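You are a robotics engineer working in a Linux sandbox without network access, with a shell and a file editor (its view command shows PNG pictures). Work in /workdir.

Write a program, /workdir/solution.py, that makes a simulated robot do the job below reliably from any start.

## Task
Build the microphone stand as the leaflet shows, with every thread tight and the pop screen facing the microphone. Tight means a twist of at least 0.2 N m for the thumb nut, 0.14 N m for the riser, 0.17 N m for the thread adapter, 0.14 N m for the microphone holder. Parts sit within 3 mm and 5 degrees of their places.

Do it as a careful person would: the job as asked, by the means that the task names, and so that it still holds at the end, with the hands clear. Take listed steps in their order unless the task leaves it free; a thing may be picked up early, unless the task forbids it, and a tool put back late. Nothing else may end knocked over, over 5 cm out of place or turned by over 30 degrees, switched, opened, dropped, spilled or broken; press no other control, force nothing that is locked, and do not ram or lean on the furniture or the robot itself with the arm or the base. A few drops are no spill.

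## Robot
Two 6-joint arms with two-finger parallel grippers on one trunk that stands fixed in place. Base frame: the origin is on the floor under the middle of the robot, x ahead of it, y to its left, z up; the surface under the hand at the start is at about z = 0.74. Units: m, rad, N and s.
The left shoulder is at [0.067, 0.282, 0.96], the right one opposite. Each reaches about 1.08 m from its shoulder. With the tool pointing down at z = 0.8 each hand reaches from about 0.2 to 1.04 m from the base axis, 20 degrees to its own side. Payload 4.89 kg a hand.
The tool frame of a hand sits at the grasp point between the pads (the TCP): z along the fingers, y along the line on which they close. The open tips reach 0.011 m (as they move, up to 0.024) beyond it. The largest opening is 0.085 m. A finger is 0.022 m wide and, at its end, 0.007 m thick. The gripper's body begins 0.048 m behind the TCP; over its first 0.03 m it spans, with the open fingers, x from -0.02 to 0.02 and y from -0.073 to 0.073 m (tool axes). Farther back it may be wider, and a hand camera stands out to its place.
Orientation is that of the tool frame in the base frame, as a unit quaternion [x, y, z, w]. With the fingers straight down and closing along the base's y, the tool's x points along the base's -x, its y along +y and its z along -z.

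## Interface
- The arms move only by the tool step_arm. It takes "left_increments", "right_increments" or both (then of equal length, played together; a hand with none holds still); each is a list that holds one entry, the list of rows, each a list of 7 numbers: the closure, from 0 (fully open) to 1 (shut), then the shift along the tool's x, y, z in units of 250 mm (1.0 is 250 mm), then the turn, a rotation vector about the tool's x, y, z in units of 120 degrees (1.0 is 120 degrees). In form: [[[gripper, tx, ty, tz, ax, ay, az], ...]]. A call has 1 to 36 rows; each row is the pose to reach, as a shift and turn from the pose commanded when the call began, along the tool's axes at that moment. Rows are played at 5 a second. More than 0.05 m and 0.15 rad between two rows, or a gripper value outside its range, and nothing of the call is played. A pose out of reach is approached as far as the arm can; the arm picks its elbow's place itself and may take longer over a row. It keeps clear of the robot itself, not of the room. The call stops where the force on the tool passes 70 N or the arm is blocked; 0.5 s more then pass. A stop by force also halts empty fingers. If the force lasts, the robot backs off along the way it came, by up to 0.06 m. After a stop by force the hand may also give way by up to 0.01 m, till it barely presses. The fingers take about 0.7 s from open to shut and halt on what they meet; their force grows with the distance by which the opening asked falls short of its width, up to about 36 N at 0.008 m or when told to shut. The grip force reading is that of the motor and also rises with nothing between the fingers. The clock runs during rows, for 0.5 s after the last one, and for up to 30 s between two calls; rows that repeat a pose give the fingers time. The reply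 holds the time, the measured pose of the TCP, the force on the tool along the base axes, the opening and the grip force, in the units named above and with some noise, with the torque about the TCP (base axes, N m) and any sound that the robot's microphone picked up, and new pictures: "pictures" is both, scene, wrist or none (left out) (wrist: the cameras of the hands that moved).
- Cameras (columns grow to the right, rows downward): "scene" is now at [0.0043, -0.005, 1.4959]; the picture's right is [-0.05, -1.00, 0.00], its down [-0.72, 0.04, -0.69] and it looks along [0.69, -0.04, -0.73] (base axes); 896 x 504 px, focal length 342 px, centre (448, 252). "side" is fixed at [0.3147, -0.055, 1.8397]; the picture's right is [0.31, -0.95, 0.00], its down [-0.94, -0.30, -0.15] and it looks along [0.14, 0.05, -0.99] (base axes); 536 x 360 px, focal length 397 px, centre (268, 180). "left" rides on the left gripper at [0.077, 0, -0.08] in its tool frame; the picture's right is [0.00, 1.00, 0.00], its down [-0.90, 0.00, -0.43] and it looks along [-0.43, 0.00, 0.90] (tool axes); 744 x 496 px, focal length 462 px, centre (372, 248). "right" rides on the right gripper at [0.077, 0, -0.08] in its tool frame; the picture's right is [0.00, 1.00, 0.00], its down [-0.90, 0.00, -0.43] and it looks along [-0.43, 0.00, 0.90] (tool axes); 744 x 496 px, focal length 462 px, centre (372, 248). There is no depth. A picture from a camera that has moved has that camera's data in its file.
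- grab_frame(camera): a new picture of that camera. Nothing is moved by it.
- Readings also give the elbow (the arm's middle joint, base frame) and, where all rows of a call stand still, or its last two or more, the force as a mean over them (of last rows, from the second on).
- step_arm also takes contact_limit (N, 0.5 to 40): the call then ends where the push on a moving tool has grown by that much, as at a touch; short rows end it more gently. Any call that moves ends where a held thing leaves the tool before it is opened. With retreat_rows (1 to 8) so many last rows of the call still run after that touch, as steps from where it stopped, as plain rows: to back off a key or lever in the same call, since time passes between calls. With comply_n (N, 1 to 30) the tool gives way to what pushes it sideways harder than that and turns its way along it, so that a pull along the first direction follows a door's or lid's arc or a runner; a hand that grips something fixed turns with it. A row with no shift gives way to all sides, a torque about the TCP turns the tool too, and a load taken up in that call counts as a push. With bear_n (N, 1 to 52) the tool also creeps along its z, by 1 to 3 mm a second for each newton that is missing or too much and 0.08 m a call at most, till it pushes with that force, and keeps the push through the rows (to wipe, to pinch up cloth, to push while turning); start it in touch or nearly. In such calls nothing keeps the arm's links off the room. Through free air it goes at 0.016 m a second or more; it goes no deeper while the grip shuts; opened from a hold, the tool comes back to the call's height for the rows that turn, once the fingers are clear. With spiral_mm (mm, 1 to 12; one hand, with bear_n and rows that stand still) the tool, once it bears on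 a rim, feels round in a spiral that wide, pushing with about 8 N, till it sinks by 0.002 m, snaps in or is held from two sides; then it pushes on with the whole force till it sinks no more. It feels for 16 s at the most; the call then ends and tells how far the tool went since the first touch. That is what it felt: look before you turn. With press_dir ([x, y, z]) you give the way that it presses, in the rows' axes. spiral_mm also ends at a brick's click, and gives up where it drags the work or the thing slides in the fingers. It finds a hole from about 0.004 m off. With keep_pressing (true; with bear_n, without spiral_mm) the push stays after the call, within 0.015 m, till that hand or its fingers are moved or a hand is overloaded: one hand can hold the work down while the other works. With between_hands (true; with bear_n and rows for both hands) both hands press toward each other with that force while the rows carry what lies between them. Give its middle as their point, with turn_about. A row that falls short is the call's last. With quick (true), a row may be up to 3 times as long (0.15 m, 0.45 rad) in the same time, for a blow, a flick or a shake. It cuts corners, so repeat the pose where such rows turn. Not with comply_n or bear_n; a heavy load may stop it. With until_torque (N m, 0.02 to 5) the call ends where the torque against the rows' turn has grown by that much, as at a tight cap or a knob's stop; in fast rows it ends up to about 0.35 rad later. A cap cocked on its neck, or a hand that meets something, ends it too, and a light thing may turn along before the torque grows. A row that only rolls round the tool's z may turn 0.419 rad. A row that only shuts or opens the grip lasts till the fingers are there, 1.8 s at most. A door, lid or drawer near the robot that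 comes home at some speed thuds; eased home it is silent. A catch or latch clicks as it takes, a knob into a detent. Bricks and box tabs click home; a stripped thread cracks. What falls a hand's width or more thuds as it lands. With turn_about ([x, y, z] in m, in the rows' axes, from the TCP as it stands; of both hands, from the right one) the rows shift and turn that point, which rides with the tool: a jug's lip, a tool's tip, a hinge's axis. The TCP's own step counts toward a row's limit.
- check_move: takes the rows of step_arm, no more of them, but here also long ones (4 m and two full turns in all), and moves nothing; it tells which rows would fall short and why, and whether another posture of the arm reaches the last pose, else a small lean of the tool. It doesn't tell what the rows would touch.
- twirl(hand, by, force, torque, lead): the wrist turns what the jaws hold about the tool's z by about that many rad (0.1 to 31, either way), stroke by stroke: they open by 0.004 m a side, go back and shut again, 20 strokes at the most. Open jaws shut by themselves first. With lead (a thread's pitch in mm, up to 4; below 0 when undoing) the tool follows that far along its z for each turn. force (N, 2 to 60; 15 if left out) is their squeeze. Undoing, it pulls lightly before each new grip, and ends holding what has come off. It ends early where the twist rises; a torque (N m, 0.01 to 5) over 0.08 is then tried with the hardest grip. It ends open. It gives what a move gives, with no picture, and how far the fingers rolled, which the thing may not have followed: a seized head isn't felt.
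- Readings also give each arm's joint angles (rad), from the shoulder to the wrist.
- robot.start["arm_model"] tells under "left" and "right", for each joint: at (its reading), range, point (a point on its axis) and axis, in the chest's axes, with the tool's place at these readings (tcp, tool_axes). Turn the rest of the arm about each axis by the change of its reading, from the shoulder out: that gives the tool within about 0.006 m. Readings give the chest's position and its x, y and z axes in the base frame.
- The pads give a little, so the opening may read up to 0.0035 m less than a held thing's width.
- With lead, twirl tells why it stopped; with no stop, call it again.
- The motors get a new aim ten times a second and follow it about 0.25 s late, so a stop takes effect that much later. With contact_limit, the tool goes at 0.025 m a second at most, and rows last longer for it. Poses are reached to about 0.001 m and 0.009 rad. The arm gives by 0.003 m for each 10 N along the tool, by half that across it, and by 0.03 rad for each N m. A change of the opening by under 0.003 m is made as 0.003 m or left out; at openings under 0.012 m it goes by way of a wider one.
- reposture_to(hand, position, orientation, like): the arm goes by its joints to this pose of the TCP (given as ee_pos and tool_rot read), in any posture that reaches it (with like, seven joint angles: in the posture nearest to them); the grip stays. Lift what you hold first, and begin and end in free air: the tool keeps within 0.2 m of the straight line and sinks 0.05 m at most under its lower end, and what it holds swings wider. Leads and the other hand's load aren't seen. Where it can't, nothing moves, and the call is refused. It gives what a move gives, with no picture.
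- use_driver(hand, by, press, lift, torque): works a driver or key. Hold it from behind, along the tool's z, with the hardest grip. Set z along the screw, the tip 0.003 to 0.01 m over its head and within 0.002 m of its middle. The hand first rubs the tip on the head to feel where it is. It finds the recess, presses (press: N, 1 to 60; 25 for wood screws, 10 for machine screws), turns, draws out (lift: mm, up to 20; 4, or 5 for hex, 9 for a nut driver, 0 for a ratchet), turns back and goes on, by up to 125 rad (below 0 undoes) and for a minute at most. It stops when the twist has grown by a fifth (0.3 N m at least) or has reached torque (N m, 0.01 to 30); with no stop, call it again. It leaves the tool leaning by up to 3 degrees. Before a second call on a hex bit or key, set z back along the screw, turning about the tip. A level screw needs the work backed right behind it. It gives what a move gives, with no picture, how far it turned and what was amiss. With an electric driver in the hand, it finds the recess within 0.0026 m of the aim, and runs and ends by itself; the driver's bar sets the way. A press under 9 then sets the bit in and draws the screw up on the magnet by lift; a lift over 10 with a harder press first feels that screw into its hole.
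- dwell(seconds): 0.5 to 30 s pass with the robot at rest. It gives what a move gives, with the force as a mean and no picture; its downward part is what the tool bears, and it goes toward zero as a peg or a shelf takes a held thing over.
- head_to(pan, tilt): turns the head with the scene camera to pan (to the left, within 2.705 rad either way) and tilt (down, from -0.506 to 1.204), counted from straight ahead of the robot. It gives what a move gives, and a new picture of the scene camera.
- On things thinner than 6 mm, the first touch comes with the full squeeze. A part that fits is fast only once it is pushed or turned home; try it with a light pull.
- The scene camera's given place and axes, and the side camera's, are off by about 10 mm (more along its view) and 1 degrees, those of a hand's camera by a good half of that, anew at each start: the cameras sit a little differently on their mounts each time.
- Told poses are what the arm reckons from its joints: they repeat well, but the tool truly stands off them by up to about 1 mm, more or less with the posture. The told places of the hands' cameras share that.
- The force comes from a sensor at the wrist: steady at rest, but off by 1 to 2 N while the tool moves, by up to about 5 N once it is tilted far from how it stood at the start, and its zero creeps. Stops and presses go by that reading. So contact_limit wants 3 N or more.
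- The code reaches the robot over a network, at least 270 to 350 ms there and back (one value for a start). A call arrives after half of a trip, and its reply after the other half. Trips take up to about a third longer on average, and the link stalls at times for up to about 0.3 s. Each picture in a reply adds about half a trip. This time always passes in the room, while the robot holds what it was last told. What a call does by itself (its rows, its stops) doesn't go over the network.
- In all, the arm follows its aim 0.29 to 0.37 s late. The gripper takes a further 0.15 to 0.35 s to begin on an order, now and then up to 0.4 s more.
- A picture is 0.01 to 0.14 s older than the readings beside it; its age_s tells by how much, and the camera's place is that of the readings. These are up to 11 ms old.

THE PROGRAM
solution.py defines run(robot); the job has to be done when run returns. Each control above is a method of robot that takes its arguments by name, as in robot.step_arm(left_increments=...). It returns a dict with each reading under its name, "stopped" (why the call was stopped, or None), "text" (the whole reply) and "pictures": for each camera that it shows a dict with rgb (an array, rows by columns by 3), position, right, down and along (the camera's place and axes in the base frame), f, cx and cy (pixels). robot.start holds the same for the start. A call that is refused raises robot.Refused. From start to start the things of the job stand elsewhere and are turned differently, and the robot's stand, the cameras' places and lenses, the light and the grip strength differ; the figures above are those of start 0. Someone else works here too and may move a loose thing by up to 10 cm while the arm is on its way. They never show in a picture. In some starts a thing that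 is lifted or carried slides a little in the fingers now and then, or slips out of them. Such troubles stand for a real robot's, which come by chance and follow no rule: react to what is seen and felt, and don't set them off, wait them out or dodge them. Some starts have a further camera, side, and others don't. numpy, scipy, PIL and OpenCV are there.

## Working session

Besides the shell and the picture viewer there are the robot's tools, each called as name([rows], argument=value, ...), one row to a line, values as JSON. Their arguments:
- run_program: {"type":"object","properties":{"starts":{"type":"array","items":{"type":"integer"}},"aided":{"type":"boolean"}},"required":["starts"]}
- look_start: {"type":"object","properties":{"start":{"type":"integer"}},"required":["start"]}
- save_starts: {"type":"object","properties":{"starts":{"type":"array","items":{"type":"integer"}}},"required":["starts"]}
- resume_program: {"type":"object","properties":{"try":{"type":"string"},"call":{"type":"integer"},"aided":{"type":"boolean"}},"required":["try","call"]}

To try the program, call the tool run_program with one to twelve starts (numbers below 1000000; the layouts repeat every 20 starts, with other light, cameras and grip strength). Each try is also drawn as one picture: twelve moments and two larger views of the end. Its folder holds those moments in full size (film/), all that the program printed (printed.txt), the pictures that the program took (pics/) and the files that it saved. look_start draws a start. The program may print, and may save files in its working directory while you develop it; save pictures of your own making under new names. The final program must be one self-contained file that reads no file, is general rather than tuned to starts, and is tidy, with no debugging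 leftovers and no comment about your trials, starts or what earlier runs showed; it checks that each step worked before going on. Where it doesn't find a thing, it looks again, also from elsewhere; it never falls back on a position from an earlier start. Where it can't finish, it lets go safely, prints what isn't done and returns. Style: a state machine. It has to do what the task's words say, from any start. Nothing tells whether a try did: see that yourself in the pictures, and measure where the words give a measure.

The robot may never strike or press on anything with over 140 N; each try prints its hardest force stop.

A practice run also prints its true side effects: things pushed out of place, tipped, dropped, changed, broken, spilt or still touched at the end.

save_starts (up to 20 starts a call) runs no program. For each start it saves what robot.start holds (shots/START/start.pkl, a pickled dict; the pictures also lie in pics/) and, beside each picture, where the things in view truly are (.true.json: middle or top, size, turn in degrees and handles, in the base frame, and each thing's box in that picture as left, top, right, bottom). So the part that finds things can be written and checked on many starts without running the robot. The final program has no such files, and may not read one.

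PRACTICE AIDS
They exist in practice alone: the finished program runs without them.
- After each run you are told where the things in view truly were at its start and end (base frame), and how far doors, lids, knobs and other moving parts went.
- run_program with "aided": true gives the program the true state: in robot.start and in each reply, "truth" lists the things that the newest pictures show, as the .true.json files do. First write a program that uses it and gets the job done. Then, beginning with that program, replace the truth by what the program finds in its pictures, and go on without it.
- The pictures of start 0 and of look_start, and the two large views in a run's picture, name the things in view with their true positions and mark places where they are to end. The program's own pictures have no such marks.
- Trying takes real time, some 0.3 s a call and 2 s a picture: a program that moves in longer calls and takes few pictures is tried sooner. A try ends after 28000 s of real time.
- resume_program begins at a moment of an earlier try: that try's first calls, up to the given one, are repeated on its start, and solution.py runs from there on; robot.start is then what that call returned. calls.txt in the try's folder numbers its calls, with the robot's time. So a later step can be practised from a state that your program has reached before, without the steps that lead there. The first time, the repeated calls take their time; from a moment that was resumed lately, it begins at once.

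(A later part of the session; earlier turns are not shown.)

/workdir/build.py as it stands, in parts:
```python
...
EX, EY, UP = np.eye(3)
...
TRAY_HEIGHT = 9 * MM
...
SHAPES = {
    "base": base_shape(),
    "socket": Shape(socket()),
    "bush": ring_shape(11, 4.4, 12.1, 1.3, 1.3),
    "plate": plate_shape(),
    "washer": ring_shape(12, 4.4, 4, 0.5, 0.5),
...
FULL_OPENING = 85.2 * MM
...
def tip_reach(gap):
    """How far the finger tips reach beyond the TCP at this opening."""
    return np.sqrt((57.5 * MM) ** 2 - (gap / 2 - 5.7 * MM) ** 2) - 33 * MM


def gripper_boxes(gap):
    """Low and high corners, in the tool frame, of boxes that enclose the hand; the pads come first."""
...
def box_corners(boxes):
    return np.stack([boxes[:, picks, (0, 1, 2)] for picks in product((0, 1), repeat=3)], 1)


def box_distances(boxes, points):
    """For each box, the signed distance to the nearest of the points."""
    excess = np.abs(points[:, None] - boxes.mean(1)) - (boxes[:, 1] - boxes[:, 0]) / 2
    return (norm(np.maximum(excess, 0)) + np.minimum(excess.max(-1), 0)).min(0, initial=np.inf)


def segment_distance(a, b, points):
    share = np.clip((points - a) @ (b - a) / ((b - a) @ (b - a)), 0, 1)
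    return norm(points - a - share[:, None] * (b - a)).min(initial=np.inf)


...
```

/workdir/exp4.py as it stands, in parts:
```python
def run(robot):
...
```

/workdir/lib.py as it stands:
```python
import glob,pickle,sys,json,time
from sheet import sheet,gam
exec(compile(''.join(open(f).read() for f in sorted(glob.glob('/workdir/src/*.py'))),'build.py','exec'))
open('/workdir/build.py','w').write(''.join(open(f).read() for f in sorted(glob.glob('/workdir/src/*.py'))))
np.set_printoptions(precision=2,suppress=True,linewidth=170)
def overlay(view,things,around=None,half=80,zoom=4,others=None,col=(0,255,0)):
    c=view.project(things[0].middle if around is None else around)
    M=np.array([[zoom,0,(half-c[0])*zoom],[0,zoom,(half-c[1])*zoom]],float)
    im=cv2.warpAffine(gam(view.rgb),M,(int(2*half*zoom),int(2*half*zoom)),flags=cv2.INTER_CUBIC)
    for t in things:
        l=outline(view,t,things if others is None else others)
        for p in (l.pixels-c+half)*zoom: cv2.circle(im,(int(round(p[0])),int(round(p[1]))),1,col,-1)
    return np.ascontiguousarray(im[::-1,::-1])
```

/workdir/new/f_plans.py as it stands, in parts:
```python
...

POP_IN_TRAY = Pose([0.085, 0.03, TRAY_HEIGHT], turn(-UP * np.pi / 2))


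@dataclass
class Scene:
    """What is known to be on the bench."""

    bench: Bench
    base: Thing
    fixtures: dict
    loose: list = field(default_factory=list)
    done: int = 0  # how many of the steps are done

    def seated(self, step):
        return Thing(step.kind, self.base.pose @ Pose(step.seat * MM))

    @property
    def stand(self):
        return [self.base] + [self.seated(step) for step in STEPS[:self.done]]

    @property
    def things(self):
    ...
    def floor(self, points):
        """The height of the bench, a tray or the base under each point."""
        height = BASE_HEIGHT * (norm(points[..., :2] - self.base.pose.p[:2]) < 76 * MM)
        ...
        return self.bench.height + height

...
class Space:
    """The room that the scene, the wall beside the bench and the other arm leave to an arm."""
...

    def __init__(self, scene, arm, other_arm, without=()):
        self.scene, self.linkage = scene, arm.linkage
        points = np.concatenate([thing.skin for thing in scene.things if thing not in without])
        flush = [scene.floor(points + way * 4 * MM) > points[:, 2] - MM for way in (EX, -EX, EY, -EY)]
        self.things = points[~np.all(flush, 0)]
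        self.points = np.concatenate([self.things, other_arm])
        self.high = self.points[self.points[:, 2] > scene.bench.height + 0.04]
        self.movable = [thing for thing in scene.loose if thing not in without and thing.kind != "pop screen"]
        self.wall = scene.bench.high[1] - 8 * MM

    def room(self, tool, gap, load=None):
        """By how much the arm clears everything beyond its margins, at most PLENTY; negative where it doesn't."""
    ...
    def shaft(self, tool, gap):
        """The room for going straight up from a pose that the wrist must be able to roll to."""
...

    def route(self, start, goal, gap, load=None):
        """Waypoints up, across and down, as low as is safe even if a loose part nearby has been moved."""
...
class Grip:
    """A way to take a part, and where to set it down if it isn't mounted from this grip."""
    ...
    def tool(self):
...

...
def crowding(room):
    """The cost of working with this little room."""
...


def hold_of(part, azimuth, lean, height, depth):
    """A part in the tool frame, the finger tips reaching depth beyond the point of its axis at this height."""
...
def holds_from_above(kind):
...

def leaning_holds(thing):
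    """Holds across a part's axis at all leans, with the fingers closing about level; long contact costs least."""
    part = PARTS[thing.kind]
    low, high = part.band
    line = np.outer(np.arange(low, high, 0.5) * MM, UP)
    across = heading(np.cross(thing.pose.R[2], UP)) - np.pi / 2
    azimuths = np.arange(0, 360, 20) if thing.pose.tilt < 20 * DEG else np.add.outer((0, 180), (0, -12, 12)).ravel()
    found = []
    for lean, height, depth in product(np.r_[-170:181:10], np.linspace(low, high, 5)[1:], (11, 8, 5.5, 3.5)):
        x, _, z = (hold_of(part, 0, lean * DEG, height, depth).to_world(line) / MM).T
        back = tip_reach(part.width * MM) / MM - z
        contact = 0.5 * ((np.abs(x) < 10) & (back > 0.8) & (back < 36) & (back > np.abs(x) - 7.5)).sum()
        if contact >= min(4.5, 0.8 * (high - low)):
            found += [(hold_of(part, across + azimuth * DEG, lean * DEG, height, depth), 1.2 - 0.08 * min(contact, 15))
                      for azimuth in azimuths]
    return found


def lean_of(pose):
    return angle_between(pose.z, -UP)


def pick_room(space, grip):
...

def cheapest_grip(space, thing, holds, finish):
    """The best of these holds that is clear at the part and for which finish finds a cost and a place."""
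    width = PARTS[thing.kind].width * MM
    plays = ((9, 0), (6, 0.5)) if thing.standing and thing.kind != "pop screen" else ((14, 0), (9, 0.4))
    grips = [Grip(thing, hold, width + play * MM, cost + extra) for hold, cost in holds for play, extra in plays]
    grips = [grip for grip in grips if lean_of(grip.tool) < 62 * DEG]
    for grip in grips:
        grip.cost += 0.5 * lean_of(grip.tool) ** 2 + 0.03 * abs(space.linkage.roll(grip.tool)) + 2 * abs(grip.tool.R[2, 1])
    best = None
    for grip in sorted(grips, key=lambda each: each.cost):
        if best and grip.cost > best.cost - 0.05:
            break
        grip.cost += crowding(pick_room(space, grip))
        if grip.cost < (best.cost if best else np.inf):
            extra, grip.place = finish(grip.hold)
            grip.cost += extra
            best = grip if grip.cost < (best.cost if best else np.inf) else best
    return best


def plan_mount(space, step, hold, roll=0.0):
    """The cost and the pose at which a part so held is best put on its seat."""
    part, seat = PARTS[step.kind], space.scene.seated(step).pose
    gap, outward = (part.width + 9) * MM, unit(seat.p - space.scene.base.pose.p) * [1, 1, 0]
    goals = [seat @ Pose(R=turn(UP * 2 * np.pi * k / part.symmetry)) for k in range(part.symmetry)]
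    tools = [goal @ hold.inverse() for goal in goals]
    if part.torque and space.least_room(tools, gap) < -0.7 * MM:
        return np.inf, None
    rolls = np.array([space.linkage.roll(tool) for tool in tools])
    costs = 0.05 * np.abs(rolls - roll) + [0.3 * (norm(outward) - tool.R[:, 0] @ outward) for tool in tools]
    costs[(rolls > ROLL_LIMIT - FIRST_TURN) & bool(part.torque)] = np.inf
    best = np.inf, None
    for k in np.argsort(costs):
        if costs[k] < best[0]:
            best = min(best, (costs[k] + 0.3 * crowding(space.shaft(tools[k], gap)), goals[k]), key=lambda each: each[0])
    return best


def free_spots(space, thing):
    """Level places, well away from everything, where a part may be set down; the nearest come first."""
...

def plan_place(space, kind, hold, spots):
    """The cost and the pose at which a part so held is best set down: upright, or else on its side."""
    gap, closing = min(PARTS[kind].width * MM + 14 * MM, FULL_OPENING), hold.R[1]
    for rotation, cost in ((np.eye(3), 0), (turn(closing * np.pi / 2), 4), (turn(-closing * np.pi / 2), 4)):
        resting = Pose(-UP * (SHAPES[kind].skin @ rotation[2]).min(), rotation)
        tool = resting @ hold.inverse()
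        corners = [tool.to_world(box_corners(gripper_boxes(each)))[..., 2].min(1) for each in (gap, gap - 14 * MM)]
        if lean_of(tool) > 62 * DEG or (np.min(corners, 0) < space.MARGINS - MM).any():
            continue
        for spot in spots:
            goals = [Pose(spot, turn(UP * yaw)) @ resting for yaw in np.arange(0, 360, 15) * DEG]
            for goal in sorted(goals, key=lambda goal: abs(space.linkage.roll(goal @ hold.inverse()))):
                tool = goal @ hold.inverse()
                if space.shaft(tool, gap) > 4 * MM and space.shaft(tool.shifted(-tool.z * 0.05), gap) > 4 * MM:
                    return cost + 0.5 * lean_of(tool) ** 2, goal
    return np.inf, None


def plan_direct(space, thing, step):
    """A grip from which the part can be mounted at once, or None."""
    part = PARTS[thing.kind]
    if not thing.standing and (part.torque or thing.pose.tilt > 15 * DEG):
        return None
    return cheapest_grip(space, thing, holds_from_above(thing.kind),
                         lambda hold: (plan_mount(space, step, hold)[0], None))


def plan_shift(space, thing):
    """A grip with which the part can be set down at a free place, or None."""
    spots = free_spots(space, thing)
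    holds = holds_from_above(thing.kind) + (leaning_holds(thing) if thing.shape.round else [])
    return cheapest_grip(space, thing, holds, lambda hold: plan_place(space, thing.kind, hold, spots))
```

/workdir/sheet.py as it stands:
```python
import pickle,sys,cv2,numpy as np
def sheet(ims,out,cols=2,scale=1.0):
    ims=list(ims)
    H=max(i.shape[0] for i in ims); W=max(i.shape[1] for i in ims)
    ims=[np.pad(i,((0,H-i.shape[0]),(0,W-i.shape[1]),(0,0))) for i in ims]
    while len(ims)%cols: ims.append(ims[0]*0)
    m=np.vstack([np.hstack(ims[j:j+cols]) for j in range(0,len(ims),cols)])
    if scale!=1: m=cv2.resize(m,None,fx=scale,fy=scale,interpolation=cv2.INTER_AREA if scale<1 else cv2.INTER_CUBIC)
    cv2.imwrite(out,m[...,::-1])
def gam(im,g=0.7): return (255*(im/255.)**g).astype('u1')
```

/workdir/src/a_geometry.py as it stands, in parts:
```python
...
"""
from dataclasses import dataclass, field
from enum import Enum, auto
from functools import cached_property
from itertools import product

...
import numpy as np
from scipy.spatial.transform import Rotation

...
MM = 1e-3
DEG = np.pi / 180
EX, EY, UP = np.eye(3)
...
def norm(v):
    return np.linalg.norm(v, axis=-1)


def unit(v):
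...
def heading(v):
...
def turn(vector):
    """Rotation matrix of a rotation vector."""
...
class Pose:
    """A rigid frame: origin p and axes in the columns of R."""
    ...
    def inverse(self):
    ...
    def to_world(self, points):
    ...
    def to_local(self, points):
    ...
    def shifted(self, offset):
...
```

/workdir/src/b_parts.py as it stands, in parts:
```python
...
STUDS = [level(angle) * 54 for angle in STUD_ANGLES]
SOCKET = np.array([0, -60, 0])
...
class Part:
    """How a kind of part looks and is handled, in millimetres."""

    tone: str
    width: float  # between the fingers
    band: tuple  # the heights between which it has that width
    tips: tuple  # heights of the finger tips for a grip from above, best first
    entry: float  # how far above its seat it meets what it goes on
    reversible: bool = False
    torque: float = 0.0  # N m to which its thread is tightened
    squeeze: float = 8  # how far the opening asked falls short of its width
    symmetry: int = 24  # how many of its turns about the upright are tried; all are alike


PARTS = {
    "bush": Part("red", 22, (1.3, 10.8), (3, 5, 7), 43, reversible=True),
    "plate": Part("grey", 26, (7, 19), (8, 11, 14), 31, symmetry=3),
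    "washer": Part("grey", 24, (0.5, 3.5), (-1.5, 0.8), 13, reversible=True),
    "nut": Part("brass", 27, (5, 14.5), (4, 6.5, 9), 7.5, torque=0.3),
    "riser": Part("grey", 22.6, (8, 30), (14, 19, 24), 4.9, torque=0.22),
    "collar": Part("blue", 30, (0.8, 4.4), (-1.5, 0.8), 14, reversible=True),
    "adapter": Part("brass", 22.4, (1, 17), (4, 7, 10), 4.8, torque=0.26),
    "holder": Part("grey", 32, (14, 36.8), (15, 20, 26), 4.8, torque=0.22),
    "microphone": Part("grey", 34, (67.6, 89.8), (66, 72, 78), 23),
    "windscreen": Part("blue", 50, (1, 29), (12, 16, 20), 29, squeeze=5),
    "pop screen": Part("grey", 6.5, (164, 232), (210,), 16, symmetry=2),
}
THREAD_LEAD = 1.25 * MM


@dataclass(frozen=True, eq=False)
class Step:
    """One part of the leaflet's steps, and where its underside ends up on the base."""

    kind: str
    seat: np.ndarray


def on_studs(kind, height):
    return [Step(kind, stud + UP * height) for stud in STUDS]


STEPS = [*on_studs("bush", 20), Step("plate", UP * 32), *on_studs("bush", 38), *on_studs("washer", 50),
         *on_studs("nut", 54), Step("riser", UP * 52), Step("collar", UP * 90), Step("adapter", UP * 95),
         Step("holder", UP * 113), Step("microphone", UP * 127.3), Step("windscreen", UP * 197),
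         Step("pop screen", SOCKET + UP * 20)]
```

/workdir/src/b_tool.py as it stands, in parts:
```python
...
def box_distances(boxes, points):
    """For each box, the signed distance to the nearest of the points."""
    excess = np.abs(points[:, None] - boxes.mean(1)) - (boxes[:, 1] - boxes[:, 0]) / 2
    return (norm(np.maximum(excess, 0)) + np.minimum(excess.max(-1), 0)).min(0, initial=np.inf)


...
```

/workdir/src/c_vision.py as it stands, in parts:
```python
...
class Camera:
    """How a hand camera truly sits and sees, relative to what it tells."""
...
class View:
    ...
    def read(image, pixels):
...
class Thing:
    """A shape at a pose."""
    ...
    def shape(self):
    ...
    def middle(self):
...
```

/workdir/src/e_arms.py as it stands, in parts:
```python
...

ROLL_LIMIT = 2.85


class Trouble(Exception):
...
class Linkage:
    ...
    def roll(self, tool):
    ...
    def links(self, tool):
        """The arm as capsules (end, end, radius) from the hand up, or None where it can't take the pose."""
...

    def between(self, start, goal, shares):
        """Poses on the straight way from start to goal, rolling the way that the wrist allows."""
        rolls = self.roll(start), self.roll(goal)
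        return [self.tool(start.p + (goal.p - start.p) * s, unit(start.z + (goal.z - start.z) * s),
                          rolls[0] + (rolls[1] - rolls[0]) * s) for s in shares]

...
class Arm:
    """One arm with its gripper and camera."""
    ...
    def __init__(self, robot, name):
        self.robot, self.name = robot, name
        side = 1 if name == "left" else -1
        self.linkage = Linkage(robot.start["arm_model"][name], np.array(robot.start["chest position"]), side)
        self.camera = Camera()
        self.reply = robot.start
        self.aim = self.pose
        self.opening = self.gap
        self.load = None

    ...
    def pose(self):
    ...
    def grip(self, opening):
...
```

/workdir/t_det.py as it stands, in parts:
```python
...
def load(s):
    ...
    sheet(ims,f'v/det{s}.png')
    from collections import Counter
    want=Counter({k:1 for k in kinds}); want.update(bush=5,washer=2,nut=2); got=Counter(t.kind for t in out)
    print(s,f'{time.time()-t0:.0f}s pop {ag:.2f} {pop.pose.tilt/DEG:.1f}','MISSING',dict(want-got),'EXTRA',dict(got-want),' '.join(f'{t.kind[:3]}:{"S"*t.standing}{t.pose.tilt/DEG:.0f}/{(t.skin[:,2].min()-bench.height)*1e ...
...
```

```bash
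cd /workdir && mv new/f_plans.py src/ && python3 - <<'E'
import re
def sub(f,a,b,n=1):
    s=open(f).read(); assert s.count(a)>=1,(f,a); open(f,'w').write(s.replace(a,b) if n==0 else s.replace(a,b,n))
sub('src/a_geometry.py','from dataclasses import','from collections import Counter\nfrom dataclasses import')
sub('src/a_geometry.py','from scipy.spatial.transform','from scipy.spatial import KDTree\nfrom scipy.spatial.transform')
s=open('src/b_parts.py').read()
s=s.replace("    entry: float  # how far above its seat it meets what it goes on\n","")
i=s.index('PARTS = {')
s=s[:i]+'''PARTS = {
    "bush": Part("red", 22, (1.3, 10.8), (3, 5, 7), reversible=True),
    "plate": Part("grey", 26, (7, 19), (8, 11, 14), symmetry=3),
    "washer": Part("grey", 24, (0.5, 3.5), (-1.5, 0.8), reversible=True),
    "nut": Part("brass", 27, (5, 14.5), (4, 6.5, 9), torque=0.3),
    "riser": Part("grey", 22.6, (8, 30), (14, 19, 24), torque=0.22),
    "collar": Part("blue", 30, (0.8, 4.4), (-1.5, 0.8), reversible=True),
    "adapter": Part("brass", 22.4, (1, 17), (4, 7, 10), torque=0.26),
    "holder": Part("grey", 32, (14, 36.8), (15, 20, 26), torque=0.22),
    "microphone": Part("grey", 34, (67.6, 89.8), (66, 72, 78)),
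    "windscreen": Part("blue", 50, (1, 29), (12, 16, 20), squeeze=5),
    "pop screen": Part("grey", 6.5, (164, 232), (210,), symmetry=2),
}
THREAD_LEAD = 1.25 * MM


@dataclass(frozen=True, eq=False)
class Step:
    """One part of the leaflet's steps, in millimetres."""

    kind: str
    seat: np.ndarray  # where its underside ends up, in the frame of the base
    entry: float  # how far above its seat it meets what it goes on


def on_studs(kind, height, entry):
    return [Step(kind, stud + UP * height, entry) for stud in STUDS]


STEPS = [
    *on_studs("bush", 20, 43),
    Step("plate", UP * 32, 31),
    *on_studs("bush", 38, 25),
    *on_studs("washer", 50, 13),
    *on_studs("nut", 54, 7.5),
    Step("riser", UP * 52, 4.9),
    Step("collar", UP * 90, 14),
    Step("adapter", UP * 95, 4.8),
    Step("holder", UP * 113, 4.8),
    Step("microphone", UP * 127.3, 23),
    Step("windscreen", UP * 197, 29),
    Step("pop screen", SOCKET + UP * 20, 16),
]
'''
open('src/b_parts.py','w').write(s)
sub('src/e_arms.py','ROLL_LIMIT = 2.85\n','ROLL_LIMIT = 2.85\nFIRST_TURN = 2.9  # by which a thread is started before the fingers let go of it\n')
sub('src/e_arms.py','''    def between(self''','''    def hull(self, tool):
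        """Points on the surface of the arm and of its open hand."""
        ways = unit(np.array([way for way in product((-1.0, 0, 1), repeat=3) if any(way)]))
        rings = [centre + ways * radius for a, b, radius in self.links(tool)
                 for centre in np.linspace(a, b, 2 + int(norm(b - a) / 0.06))]
        return np.concatenate(rings + [tool.to_world(box_corners(gripper_boxes(FULL_OPENING)).reshape(-1, 3))])

    def between(self''')
sub('src/e_arms.py','''        self.camera = Camera()
''','''        self.park = self.linkage.tool(np.array([0.3, 0.32 * side, 1.2]), -UP, 0.0)
        self.keep_out = np.zeros((0, 3))  # the other arm in its park
        self.camera = Camera()
''')
sub('src/f_plans.py','def __init__(self, scene, arm, other_arm, without=()):','def __init__(self, scene, arm, without=()):')
sub('src/f_plans.py','[self.things, other_arm]','[self.things, arm.keep_out]')
sub('src/f_plans.py','''    done: int = 0  # how many of the steps are done
''','''    done: int = 0  # how many of the steps are done
    failed: list = field(default_factory=list)  # poses of the hand at which a grip has failed
''')
sub('src/f_plans.py','''        grip.cost += 0.5 * lean_of(grip.tool) ** 2 + 0.03 * abs(space.linkage.roll(grip.tool)) + 2 * abs(grip.tool.R[2, 1])
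''','''        tool = grip.tool
        grip.cost += 0.5 * lean_of(tool) ** 2 + 0.03 * abs(space.linkage.roll(tool)) + 2 * abs(tool.R[2, 1])
        grip.cost += sum(np.trace(np.abs(tool.R.T @ failed.R)) > 2.7 and norm(tool.p - failed.p) < 0.02
                         for failed in space.scene.failed)
''')
open('src/f_plans.py','a').write('''

def plan_step(scene, arms, step):
    """The arm and the grip with which to go on: on a part for this step, or else on what is in its way."""
    def best_of(things, planner):
        for rank in (0, 1):
            plans = []
            for thing in things:
                arm = sorted(arms, key=lambda arm: -arm.linkage.side * thing.middle[1])[rank]
                plans.append((arm, planner(Space(scene, arm, [thing]), thing)))
            if any(grip for _, grip in plans):
                return min((plan for plan in plans if plan[1]), key=lambda plan: plan[1].cost)
        return None

    parts = [thing for thing in scene.loose if thing.kind == step.kind]
    plan = best_of(parts, lambda space, thing: plan_direct(space, thing, step)) or best_of(parts, plan_shift)
    if plan is None:
        targets = np.array([thing.middle for thing in parts] + [scene.base.pose.p])
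        others = [thing for thing in scene.loose if thing not in parts and thing.kind != "pop screen"]
        distances = [norm((targets - thing.middle)[:, :2]).min() - thing.shape.reach for thing in others]
        for k in np.argsort(distances):
            if plan is None and distances[k] < 0.1:
                plan = best_of([others[k]], plan_shift)
    return plan
''')
E
cat > t_plan.py <<'E'
from t_det import *
class FakeRobot:
    def __init__(s,st): s.start=st
def world(s):
    st,V,T,bench=load(s); base,lt,rt,leaf=T
    arms=[Arm(FakeRobot(st),h) for h in('left','right')]
    for a,o in zip(arms,arms[::-1]): a.keep_out=o.linkage.hull(o.park)
    loose=[Thing(k,Pose(p,R),m,sd) for k,p,R,m,sd in pickle.load(open(f'cal/parts{s}.pkl','rb'))]
    loose[-1].standing=True
    return Scene(bench,base,{t.kind:t for t in(lt,rt,leaf)},loose),arms,V
if __name__=='__main__':
  for s in map(int,sys.argv[1:]):
    sc,arms,V=world(s); out=[]; t00=time.time(); n=0
    print(s,'park room',[round(Space(sc,a).room(a.park,.085)*1e3) for a in arms],'wall',round(sc.bench.high[1],2))
    while sc.done<len(STEPS) and n<32:
        n+=1; step=STEPS[sc.done]; t0=time.time(); plan=plan_step(sc,arms,step)
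        if plan is None: out.append(f'{step.kind} NO PLAN'); th=[t for t in sc.loose if t.kind==step.kind][0]; sc.loose.remove(th); sc.done+=1; continue
        arm,g=plan; th=g.thing; sp=Space(sc,arm,[th]); part=PARTS[th.kind]
        tip=g.hold.to_local(UP*tip_reach(part.width*MM))[2]*1e3
        d=f'{arm.name[0]}:{th.kind[:3]} c{g.cost:.1f} r{pick_room(sp,g)*1e3:.0f} t{tip:.0f}'
        try:
            hov=g.tool.shifted(-g.tool.z*g.standoff)
            w=Space(sc,arm).route(arm.aim if n>99 else arm.park,hov,g.opening)
            load_=Thing(th.kind,g.hold)
            if g.place is None:
                c,goal=plan_mount(sp,step,g.hold); goal=goal.shifted(UP*(step.entry+14)*MM)
            else: goal=g.place.shifted(UP*.025)
            w=sp.route(g.tool.shifted(UP*.03),goal@g.hold.inverse(),part.width*MM,load_); d+=f' h{(w[0].p[2]-.74)*1e3:.0f}'
        except Trouble as e: d+=' NOROUTE'
        sc.loose.remove(th)
        if g.place is None: sc.done+=1
        else:
            d=f'[SHIFT {th.pose.tilt/DEG:.0f}->{g.place.tilt/DEG:.0f} lean {lean_of(g.tool)/DEG:.0f}/{lean_of(g.place@g.hold.inverse())/DEG:.0f} by {norm(g.place.p-th.pose.p)*1e3:.0f} '+d+']'
            sc.loose.append(Thing(th.kind,g.place,.8,g.place.tilt<.01))
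        if time.time()-t0>4: d+=f' ({time.time()-t0:.0f}s)'
        if g.place is not None or g.cost>.5 or 'NO' in d or '(' in d: out.append(d)
    print('   ',f'{time.time()-t00:.0f}s',' | '.join(out),flush=True)
E
OMP_NUM_THREADS=1 timeout 500 python3 t_plan.py 0 1
```

```text
0 park room [12, 12] wall 0.57
    496s l:bus c0.2 r6 t3 h104 (6s) | l:bus c0.3 r8 t3 h104 (8s) | [SHIFT 89->90 lean 11/10 by 194 l:bus c5.8 r0 t11 h87] (5s) | [SHIFT 90->90 lean 0/0 by 14 l:bus c4.4 r6 t4 h83] (19s) | [SHIFT 90->90 lean 0/0 by 6 l:bus c4.4 r9 t4 h83] (22s) | [SHIFT 90->90 lean 0/0 by 6 l:bus c4.4 r6 t4 h83] (20s) | [SHIFT 90->90 lean 0/0 by 14 l:bus c4.4 r6 t4 h83] (21s) | [SHIFT 90->90 lean 0/0 by 6 l:bus c4.4 r9 t4 h83] (20s) | [SHIFT 90->90 lean 0/0 by 6 l:bus c4.4 r7 t4 h83] (16s) | [SHIFT 90->90 lean 0/0 by 14 l:bus c4.4 r6 t4 h83] (15s) | [SHIFT 90->90 lean 0/0 by 6 l:bus c4.4 r10 t4 h83] (15s) | [SHIFT 90->90 lean 0/0 by 6 l:bus c4.4 r7 t4 h83] (15s) | [SHIFT 90->90 lean 0/0 by 14 l:bus c4.4 r6 t4 h83] (17s) | [SHIFT 90->90 lean 0/0 by 6 l:bus c4.4 r11 t4 h83] (22s) | [SHIFT 90->90 lean 0/0 by 6 l:bus c4.4 r8 t4 h83] (21s) | [SHIFT 90->90 lean 0/0 by 6 l:bus c4.4 r6 t4 h83] (21s) | [SHIFT 90->90 lean 0/0 by 14 l:bus c4.4 r7 t4 h85] (21s) | [SHIFT 90->90 lean 0/0 by 6 l:bus c4.4 r9 t4 h83] (23s) | [SHIFT 90->90 lean 0/0 by 6 l:bus c4.4 r6 t4 h83] (19s) | [SHIFT 90->90 lean 0/0 by 14 l:bus c4.4 r6 t4 h85] (14s) | [SHIFT 90->90 lean 0/0 by 6 l:bus c4.4 r9 t4 h83] (16s) | [SHIFT 90->90 lean 0/0 by 6 l:bus c4.4 r7 t4 h83] (15s) | [SHIFT 90->90 lean 0/0 by 14 l:bus c4.4 r6 t4 h85] (13s) | [SHIFT 90->90 lean 0/0 by 6 l:bus c4.4 r11 t4 h83] (20s) | [SHIFT 90->90 lean 0/0 by 6 l:bus c4.4 r7 t4 h83] (24s) | [SHIFT 90->90 lean 0/0 by 14 l:bus c4.4 r7 t4 h85] (20s) | [SHIFT 90->90 lean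 0/0 by 6 l:bus c4.4 r12 t4 h83] (21s) | [SHIFT 90->90 lean 0/0 by 6 l:bus c4.4 r8 t4 h83] (20s)
```

```bash
cd /workdir && cat > prof.py <<'E'
from t_plan import *
import cProfile,pstats
sc,arms,V=world(0)
print(vars(arms[0].linkage))
cProfile.run('plan_step(sc,arms,STEPS[0])','p.out'); pstats.Stats('p.out').sort_stats('cumtime').print_stats(22)
sp=Space(sc,arms[0]); print(len(sp.points),len(sp.high))
E
OMP_NUM_THREADS=1 python3 prof.py | cut -c1-150
```

```text
{'side': 1, 'shoulder': array([0.06, 0.42, 0.96]), 'upper': np.float64(0.4250419467995327), 'fore': np.float64(0.39202516777038), 'offset': np.float64
Thu Dec 31 21:08:16 2026    p.out

         2330203 function calls in 5.560 seconds

   Ordered by: cumulative time
   List reduced from 133 to 22 due to restriction <22>

   ncalls  tottime  percall  cumtime  percall filename:lineno(function)
        1    0.000    0.000    5.560    5.560 {built-in method builtins.exec}
        1    0.000    0.000    5.560    5.560 <string>:1(<module>)
        1    0.000    0.000    5.560    5.560 build.py:1585(plan_step)
        1    0.000    0.000    5.560    5.560 build.py:1587(best_of)
        6    0.000    0.000    5.518    0.920 build.py:1598(<lambda>)
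        6    0.000    0.000    5.518    0.920 build.py:1569(plan_direct)
        5    0.005    0.001    5.504    1.101 build.py:1495(cheapest_grip)
      527    0.011    0.000    4.987    0.009 build.py:1389(least_room)
     3121    0.485    0.000    4.959    0.002 build.py:1368(room)
      180    0.006    0.000    3.962    0.022 build.py:1484(pick_room)
      495    0.002    0.000    3.879    0.008 build.py:1397(shaft)
   122980    2.026    0.000    2.026    0.000 {method 'reduce' of 'numpy.ufunc' objects}
    28616    0.011    0.000    1.690    0.000 {built-in method builtins.min}
    21847    0.010    0.000    1.679    0.000 build.py:1386(<genexpr>)
    18726    0.852    0.000    1.669    0.000 build.py:490(segment_distance)
       57    0.002    0.000    1.321    0.023 build.py:1575(<lambda>)
       57    0.013    0.000    1.320    0.023 build.py:1518(plan_mount)
     3301    0.285    0.000    1.298    0.000 build.py:484(box_distances)
    50249    0.035    0.000    1.173    0.000 build.py:28(norm)
    18954    0.008    0.000    0.645    0.000 {method 'max' of 'numpy.ndarray' objects}


10937 3427
```

```bash
cd /workdir && python3 - <<'E'
def sub(f,a,b,n=1):
    s=open(f).read(); assert s.count(a)>=1,(f,a); open(f,'w').write(s.replace(a,b) if n==0 else s.replace(a,b,n))
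sub('src/a_geometry.py','return np.linalg.norm(v, axis=-1)','return np.sqrt(np.einsum("...i,...i", v, v))')
sub('src/f_plans.py','''        self.high = self.points[self.points[:, 2] > scene.bench.height + 0.04]
''','''        high = self.points[self.points[:, 2] > scene.bench.height + 0.04]
        self.high = high[np.unique(np.round(high / (10 * MM)), axis=0, return_index=True)[1]]
''')
sub('src/b_tool.py','''    excess = np.abs(points[:, None] - boxes.mean(1)) - (boxes[:, 1] - boxes[:, 0]) / 2
    return (norm(np.maximum(excess, 0)) + np.minimum(excess.max(-1), 0)).min(0, initial=np.inf)
''','''    along = np.ascontiguousarray(points.T)
    excess = np.maximum(boxes[:, 0, :, None] - along, along - boxes[:, 1, :, None])
    outside = np.sqrt((np.maximum(excess, 0) ** 2).sum(1))
    return (outside + np.minimum(excess.max(1), 0)).min(1, initial=np.inf)
''')
s=open('src/f_plans.py').read()
i=s.index('def leaning_holds'); j=s.index('def lean_of')
s=s[:i]+'''def leaning_holds(thing):
    """Holds across a part's axis at all leans, with the fingers closing about level; long contact costs least."""
    part = PARTS[thing.kind]
    low, high = part.band
    line = np.outer(np.arange(low, high, 0.5) * MM, UP)
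    level_in_part = heading(np.cross(thing.pose.R[2], UP)) - np.pi / 2
    azimuths = np.arange(0, 360, 20) if thing.pose.tilt < 20 * DEG else np.add.outer((0, 180), (0, -12, 12)).ravel()
    found = []
    for lean, height, depth in product(np.r_[-170:181:10], np.linspace(low - 3, high + 3, 6), (12, 9, 6.5, 4)):
        x, _, z = (hold_of(part, 0, lean * DEG, height, depth).to_world(line) / MM).T
        back = tip_reach(part.width * MM) / MM - z
        contact = 0.5 * ((np.abs(x) < 10) & (back > 0.8) & (back < 36) & (back > np.abs(x) - 7.5)).sum()
        if contact >= min(4.5, 0.8 * (high - low)):
            cost = 1.2 - 0.08 * min(contact, 15)
            found += [(hold_of(part, level_in_part + azimuth * DEG, lean * DEG, height, depth), cost)
                      for azimuth in azimuths]
    return found


'''+s[j:]
i=s.index('def plan_place'); j=s.index('def plan_direct')
s=s[:i]+'''def resting_ways(kind, hold):
    """The ways, best first, in which a part so held can meet a level floor, and what each costs."""
    part, closing = PARTS[kind], hold.R[1]
    quarters = [(0, 0)] + [(2, 0)] * part.reversible + [(1, 4), (-1, 4)] * SHAPES[kind].round
    boxes = [box_corners(gripper_boxes((part.width + play) * MM)) for play in (0, 14)]
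    for quarter, cost in quarters:
        rotation = turn(closing * quarter * np.pi / 2)
        resting = Pose(-UP * (SHAPES[kind].skin @ rotation[2]).min(), rotation)
        tool = resting @ hold.inverse()
        if lean_of(tool) < MOST_LEAN and (tool.to_world(boxes)[..., 2].min((0, 2)) > Space.MARGINS - MM).all():
            yield resting, cost + 0.5 * lean_of(tool) ** 2


def plan_place(space, kind, hold, spots):
    """The cost and the pose at which a part so held is best set down: upright, or else on its side."""
    gap = (PARTS[kind].width + 14) * MM
    for (resting, cost), spot in product(resting_ways(kind, hold), spots):
        goals = [Pose(spot, turn(UP * yaw)) @ resting for yaw in np.arange(0, 360, 15) * DEG]
        for goal in sorted(goals, key=lambda goal: abs(space.linkage.roll(goal @ hold.inverse()))):
            tool = goal @ hold.inverse()
            if space.shaft(tool, gap) > 4 * MM and space.shaft(tool.shifted(-tool.z * 0.05), gap) > 4 * MM:
                return cost, goal
    return np.inf, None


'''+s[j:]
s=s.replace("POP_IN_TRAY = Pose([0.085, 0.03, TRAY_HEIGHT], turn(-UP * np.pi / 2))\n","POP_IN_TRAY = Pose([0.085, 0.03, TRAY_HEIGHT], turn(-UP * np.pi / 2))\nMOST_LEAN = 62 * DEG\n")
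i=s.index('def cheapest_grip'); j=s.index('def plan_mount')
s=s[:i]+'''def cheapest_grip(space, thing, holds, finish):
    """The best of these holds, each with its cost, that is clear at the part and for which finish finds a way."""
    width = PARTS[thing.kind].width * MM
    plays = ((9, 0), (6, 0.5)) if thing.standing and thing.kind != "pop screen" else ((14, 0), (9, 0.4))
    grips = []
    for hold, cost in holds:
        tool = thing.pose @ hold.inverse()
        if lean_of(tool) < MOST_LEAN:
            cost += 0.5 * lean_of(tool) ** 2 + 0.03 * abs(space.linkage.roll(tool)) + 2 * abs(tool.R[2, 1])
            cost += sum(np.trace(np.abs(tool.R.T @ failed.R)) > 2.7 and norm(tool.p - failed.p) < 0.02
                        for failed in space.scene.failed)
            grips += [Grip(thing, hold, width + play * MM, cost + extra) for play, extra in plays]
    best, least = None, np.inf
    for grip in sorted(grips, key=lambda each: each.cost):
        if grip.cost > least - 0.15:
            break
        grip.cost += crowding(pick_room(space, grip))
        if grip.cost < least:
            extra, grip.place = finish(grip.hold)
            grip.cost += extra
            if grip.cost < least:
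                best, least = grip, grip.cost
    return best


'''+s[j:]
i=s.index('def plan_shift'); j=s.index('def plan_step')
s=s[:i]+'''def plan_shift(space, thing):
    """A grip with which the part can be set down at a free place, or None."""
    def finish(hold):
        cost, place = plan_place(space, thing.kind, hold, spots)
        return cost - next(resting_ways(thing.kind, hold))[1], place

    spots = free_spots(space, thing)
    holds = holds_from_above(thing.kind) + (leaning_holds(thing) if thing.shape.round else [])
    holds = [(hold, cost + way[1]) for hold, cost in holds if lean_of(thing.pose @ hold.inverse()) < MOST_LEAN
             for way in islice(resting_ways(thing.kind, hold), 1)]
    return cheapest_grip(space, thing, holds, finish)


'''+s[j:]
open('src/f_plans.py','w').write(s)
sub('src/a_geometry.py','from itertools import product','from itertools import islice, product')
sub('t_plan.py','n<32','n<27')
E
OMP_NUM_THREADS=1 timeout 500 python3 t_plan.py 0 > a.txt 2>&1 & cd /workdir; OMP_NUM_THREADS=1 timeout 500 python3 t_plan.py 1; wait; cat a.txt
```

```text
1 park room [12, 12] wall 0.57
    66s l:bus c0.8 r2 t5 h85 (10s) | l:bus c0.9 r2 t5 h85 (11s) | l:bus c0.9 r2 t5 h85 (6s) | l:bus c0.9 r2 t5 h85 (4s) | l:bus c1.0 r2 t5 h85 | [SHIFT 0->0 lean 10/10 by 184 l:bus c0.6 r6 t2 h81] | l:was c0.5 r3 t-2 h79 | l:was c0.5 r2 t-2 h79 | l:nut c0.6 r4 t6 h111 | [SHIFT 11->0 lean 19/30 by 322 l:nut c1.3 r2 t7 h85] | [SHIFT 91->90 lean 1/0 by 150 r:ris c4.1 r4 t22 h155] | [SHIFT 90->90 lean 0/0 by 10 r:ris c4.0 r12 t22 h82] | [SHIFT 90->90 lean 0/0 by 18 r:ris c4.0 r12 t22 h82] | [SHIFT 90->90 lean 0/0 by 10 r:ris c4.0 r12 t22 h82] | [SHIFT 90->90 lean 0/0 by 12 r:ris c4.0 r12 t22 h82] | [SHIFT 90->90 lean 0/0 by 12 r:ris c4.0 r12 t22 h82] | [SHIFT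 90->90 lean 0/0 by 18 r:ris c4.0 r12 t22 h82] | [SHIFT 90->90 lean 0/0 by 10 r:ris c4.0 r12 t22 h82] | [SHIFT 90->90 lean 0/0 by 10 r:ris c4.0 r12 t22 h82] | [SHIFT 90->90 lean 0/0 by 10 r:ris c4.0 r12 t22 h82] | [SHIFT 90->90 lean 0/0 by 18 r:ris c4.0 r12 t22 h82] | [SHIFT 90->90 lean 0/0 by 10 r:ris c4.0 r12 t22 h82]
0 park room [12, 12] wall 0.57
    33s [SHIFT 89->90 lean 11/10 by 194 l:bus c4.9 r3 t14 h87] | [SHIFT 90->0 lean 30/60 by 87 l:bus c1.3 r6 t11 h82] | l:was c0.5 r3 t-2 h101 | [SHIFT 0->0 lean 10/10 by 100 l:nut c0.5 r7 t3 h82] (5s) | [SHIFT 44->0 lean 6/50 by 132 l:nut c1.1 r3 t10 h86] | [SHIFT 0->0 lean 10/10 by 142 r:win c0.2 r4 t13 h165] (4s)
```

```bash
cd /workdir && cat > dbg1.py <<'E'
from t_plan import *
import lib
def why(sp,tool,gap):
    links=sp.linkage.links(tool)
    if links is None: return 'noreach'
    boxes=gripper_boxes(gap); corners=tool.to_world(box_corners(boxes)); above=(corners[...,2]-sp.scene.floor(corners)).min(1)
    ends=np.array([[min(a[2],b[2])-r,max(a[1],b[1])+r] for a,b,r in links])
    d=box_distances(boxes,tool.to_local(sp.points))-sp.MARGINS
    arm=[segment_distance(a,b,sp.high)-r-sp.LINK_MARGIN for a,b,r in links]
    return f'roll {sp.linkage.roll(tool):.1f} floor {(above-sp.MARGINS).min()*1e3:.1f}@{(above-sp.MARGINS).argmin()} linkz {(ends[:,0].min()-.74)*1e3:.0f} wall {(sp.wall-max(corners[...,1].max(),ends[:,1].max()))*1e3:.0f} hand {d.min()*1e3:.1f}@{d.argmin()} arm {min(arm)*1e3:.0f}@{np.argmin(arm)}'
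if __name__=='__main__':
    sc,arms,V=world(0)
    for kind in ('windscreen','nut'):
      for th in [t for t in sc.loose if t.kind==kind and t.standing]:
        arm=arms[int(th.middle[1]<0)]; sp=Space(sc,arm,[t for t in sc.loose if t is th or t.kind not in('nut','pop screen')]); print(kind,th.pose.p)
        for h,c in holds_from_above(kind)[:36:3]:
            g=Grip(th,h,(PARTS[kind].width+9)*MM,0); print('  ',round(pick_room(sp,g)*1e3,1),why(sp,g.tool,g.opening), box_distances(gripper_boxes(g.opening), g.hold.to_world(th.shape.skin)).min())
    th=Thing('riser',Pose([.6,-.45,.7513],turn(EY*np.pi/2)))
    H=leaning_holds(th); print(len(H))
    for h,c in H[::6]:
        l=lean_of(th.pose@h.inverse())
        if l<MOST_LEAN:
            w=list(resting_ways('riser',h))
            if w and w[0][1]<3: print(round(l/DEG),c,w[0][1],why(Space(sc,arms[1]),th.pose@h.inverse(),.03))
E
python3 dbg1.py
```

```text
windscreen [ 0.72 -0.33  0.75]
   -5.3 roll -0.1 floor 12.3@0 linkz 154 wall 773 hand -0.7@9 arm -5@0 0.004699999999999999
   -5.3 roll -0.6 floor 12.3@0 linkz 154 wall 773 hand 0.1@9 arm -5@0 0.00475309870368263
   -5.3 roll -1.1 floor 12.3@0 linkz 154 wall 773 hand -3.1@10 arm -5@0 0.00475309870368263
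   -7.9 roll -1.6 floor 12.3@0 linkz 154 wall 773 hand -7.9@10 arm -5@0 0.004699999999999999
   -6.1 roll -2.2 floor 12.3@0 linkz 154 wall 773 hand -6.1@10 arm -5@0 0.004753098703682634
   -11.6 roll -2.7 floor 12.3@0 linkz 154 wall 773 hand -11.6@10 arm -5@0 0.00475309870368263
   -inf roll 3.1 floor 12.3@1 linkz 154 wall 773 hand -0.7@9 arm -5@0 0.004699999999999999
   -5.3 roll 2.5 floor 12.3@1 linkz 154 wall 773 hand 0.1@9 arm -5@0 0.00475309870368263
   -5.3 roll 2.0 floor 12.3@1 linkz 154 wall 773 hand -3.1@10 arm -5@0 0.004753098703682627
   -10.9 roll 1.5 floor 12.3@1 linkz 154 wall 773 hand -10.9@11 arm -5@0 0.004699999999999999
   -13.8 roll 1.0 floor 12.3@1 linkz 154 wall 773 hand -13.8@11 arm -5@0 0.00475309870368263
   -5.3 roll 0.5 floor 12.3@1 linkz 154 wall 773 hand -5.1@10 arm -5@0 0.00475309870368263
nut [0.67 0.32 0.75]
   5.5 roll 0.0 floor 3.3@1 linkz 154 wall 28 hand 5.5@3 arm 243@0 0.00443170473900867
   12.0 roll -0.5 floor 3.3@1 linkz 154 wall 28 hand 14.2@2 arm 243@0 0.004414094038404507
   12.0 roll -1.0 floor 3.3@0 linkz 154 wall 28 hand 18.9@4 arm 243@0 0.004403523966157655
   12.0 roll -1.5 floor 3.3@0 linkz 154 wall 28 hand 18.1@4 arm 243@0 0.004400000000000003
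   7.4 roll -2.0 floor 3.3@0 linkz 154 wall 28 hand 7.4@2 arm 243@0 0.004403523966157655
   4.4 roll -2.6 floor 3.3@0 linkz 154 wall 28 hand 4.4@4 arm 243@0 0.004414094038404507
   -inf roll -3.1 floor 3.3@0 linkz 154 wall 28 hand 5.5@2 arm 243@0 0.00443170473900867
   12.0 roll 2.7 floor 3.3@0 linkz 154 wall 28 hand 14.2@3 arm 243@0 0.004414094038404507
   12.0 roll 2.1 floor 3.3@1 linkz 154 wall 28 hand 18.9@5 arm 243@0 0.004403523966157653
   12.0 roll 1.6 floor 3.3@1 linkz 154 wall 28 hand 18.1@5 arm 243@0 0.004400000000000003
   7.4 roll 1.1 floor 3.3@1 linkz 154 wall 28 hand 7.4@3 arm 243@0 0.004403523966157655
   4.4 roll 0.6 floor 3.3@1 linkz 154 wall 28 hand 4.4@5 arm 243@0 0.004414094038404509
nut [0.64 0.38 0.74]
   -inf roll 0.2 floor -5.7@1 linkz 154 wall -26 hand -3.6@3 arm 313@0 0.00443170473900867
   -inf roll -0.4 floor -5.7@1 linkz 154 wall -26 hand -4.1@3 arm 313@0 0.004414094038404507
   -inf roll -0.9 floor 3.3@1 linkz 154 wall -26 hand 0.3@3 arm 313@0 0.004403523966157655
   -inf roll -1.4 floor 3.3@1 linkz 154 wall -26 hand 10.7@4 arm 313@0 0.004400000000000003
   -inf roll -1.9 floor 3.3@1 linkz 154 wall -26 hand 0.2@2 arm 313@0 0.004403523966157655
   -inf roll -2.4 floor -5.7@0 linkz 154 wall -26 hand -4.1@2 arm 313@0 0.004414094038404507
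   -inf roll -3.0 floor -5.7@0 linkz 154 wall -26 hand -3.6@2 arm 313@0 0.00443170473900867
   -inf roll 2.8 floor -5.7@0 linkz 154 wall -26 hand -4.1@2 arm 313@0 0.004414094038404507
   -inf roll 2.3 floor 3.3@0 linkz 154 wall -26 hand 0.3@2 arm 313@0 0.004403523966157653
   -inf roll 1.7 floor 3.3@0 linkz 154 wall -26 hand 10.7@5 arm 313@0 0.004400000000000003
   -inf roll 1.2 floor 3.3@0 linkz 154 wall -26 hand 0.2@3 arm 313@0 0.004403523966157655
   -inf roll 0.7 floor -5.7@1 linkz 154 wall -26 hand -4.1@3 arm 313@0 0.004414094038404509
4932
50 0.0 0.24369393582936685 roll -0.1 floor -0.6@2 linkz 88 wall 785 hand 10.0@6 arm 75@0
50 0.0 0.24369393582936685 roll -0.1 floor -5.7@2 linkz 83 wall 785 hand 8.3@6 arm 72@0
50 0.0 0.24369393582936685 roll -0.1 floor -3.8@2 linkz 85 wall 785 hand 8.7@6 arm 74@0
50 0.0 0.24369393582936685 roll -0.1 floor -2.2@2 linkz 86 wall 785 hand 9.3@6 arm 75@0
50 0.0 0.24369393582936685 roll -0.1 floor -0.6@2 linkz 88 wall 785 hand 9.9@6 arm 75@0
50 0.0 0.24369393582936685 roll -0.1 floor -5.7@2 linkz 83 wall 785 hand 8.2@6 arm 73@0
50 0.0 0.24369393582936685 roll -0.1 floor -3.8@2 linkz 85 wall 785 hand 8.7@6 arm 73@0
50 0.0 0.24369393582936685 roll -0.1 floor -2.2@2 linkz 86 wall 785 hand 9.2@6 arm 72@0
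50 0.24 0.24369393582936685 roll -0.1 floor -0.6@2 linkz 88 wall 785 hand 9.9@6 arm 72@0
50 0.0 0.24369393582936685 roll -0.1 floor -5.7@2 linkz 83 wall 785 hand 8.2@6 arm 71@0
50 0.15999999999999992 0.24369393582936685 roll -0.1 floor -3.8@2 linkz 85 wall 785 hand 8.8@6 arm 70@0
50 0.3999999999999999 0.24369393582936685 roll -0.1 floor -2.2@2 linkz 86 wall 785 hand 9.1@6 arm 70@0
50 0.6799999999999999 0.24369393582936685 roll -0.1 floor -0.6@2 linkz 88 wall 785 hand 9.9@6 arm 69@0
50 0.36 0.24369393582936685 roll -0.1 floor -5.7@2 linkz 83 wall 785 hand 8.2@6 arm 68@0
50 0.6 0.24369393582936685 roll -0.1 floor -3.8@2 linkz 85 wall 785 hand 8.7@6 arm 68@0
60 0.0 0.13707783890401884 roll -0.1 floor -2.7@2 linkz 58 wall 785 hand 8.1@6 arm 54@0
60 0.0 0.13707783890401884 roll -0.1 floor -1.4@2 linkz 59 wall 785 hand 8.1@6 arm 54@0
60 0.0 0.13707783890401884 roll -0.1 floor -5.4@2 linkz 55 wall 785 hand 6.0@9 arm 54@0
60 0.0 0.13707783890401884 roll -0.1 floor -3.9@2 linkz 57 wall 785 hand 7.6@9 arm 53@0
60 0.0 0.13707783890401884 roll -0.1 floor -2.7@2 linkz 58 wall 785 hand 8.1@6 arm 53@0
60 0.0 0.13707783890401884 roll -0.1 floor -1.4@2 linkz 59 wall 785 hand 8.1@6 arm 52@0
60 0.0 0.13707783890401884 roll -0.1 floor -5.4@2 linkz 55 wall 785 hand 6.0@9 arm 52@0
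60 0.0 0.13707783890401884 roll -0.1 floor -3.9@2 linkz 57 wall 785 hand 7.7@9 arm 51@0
60 0.040000000000000036 0.13707783890401884 roll -0.1 floor -2.7@2 linkz 58 wall 785 hand 8.1@6 arm 51@0
60 0.2799999999999999 0.13707783890401884 roll -0.1 floor -1.4@2 linkz 59 wall 785 hand 8.1@6 arm 51@0
60 0.0 0.13707783890401884 roll -0.1 floor -5.4@2 linkz 55 wall 785 hand 6.0@9 arm 50@0
60 0.24 0.13707783890401884 roll -0.1 floor -3.9@2 linkz 57 wall 785 hand 7.7@9 arm 50@0
60 0.48 0.13707783890401884 roll -0.1 floor -2.7@2 linkz 58 wall 785 hand 8.1@6 arm 50@0
60 0.72 0.13707783890401884 roll -0.1 floor -1.4@2 linkz 59 wall 785 hand 8.1@6 arm 49@0
60 0.43999999999999995 0.13707783890401884 roll -0.1 floor -5.4@2 linkz 55 wall 785 hand 6.0@9 arm 49@0
60 0.72 0.13707783890401884 roll -0.1 floor -3.9@2 linkz 57 wall 785 hand 7.6@9 arm 49@0
```

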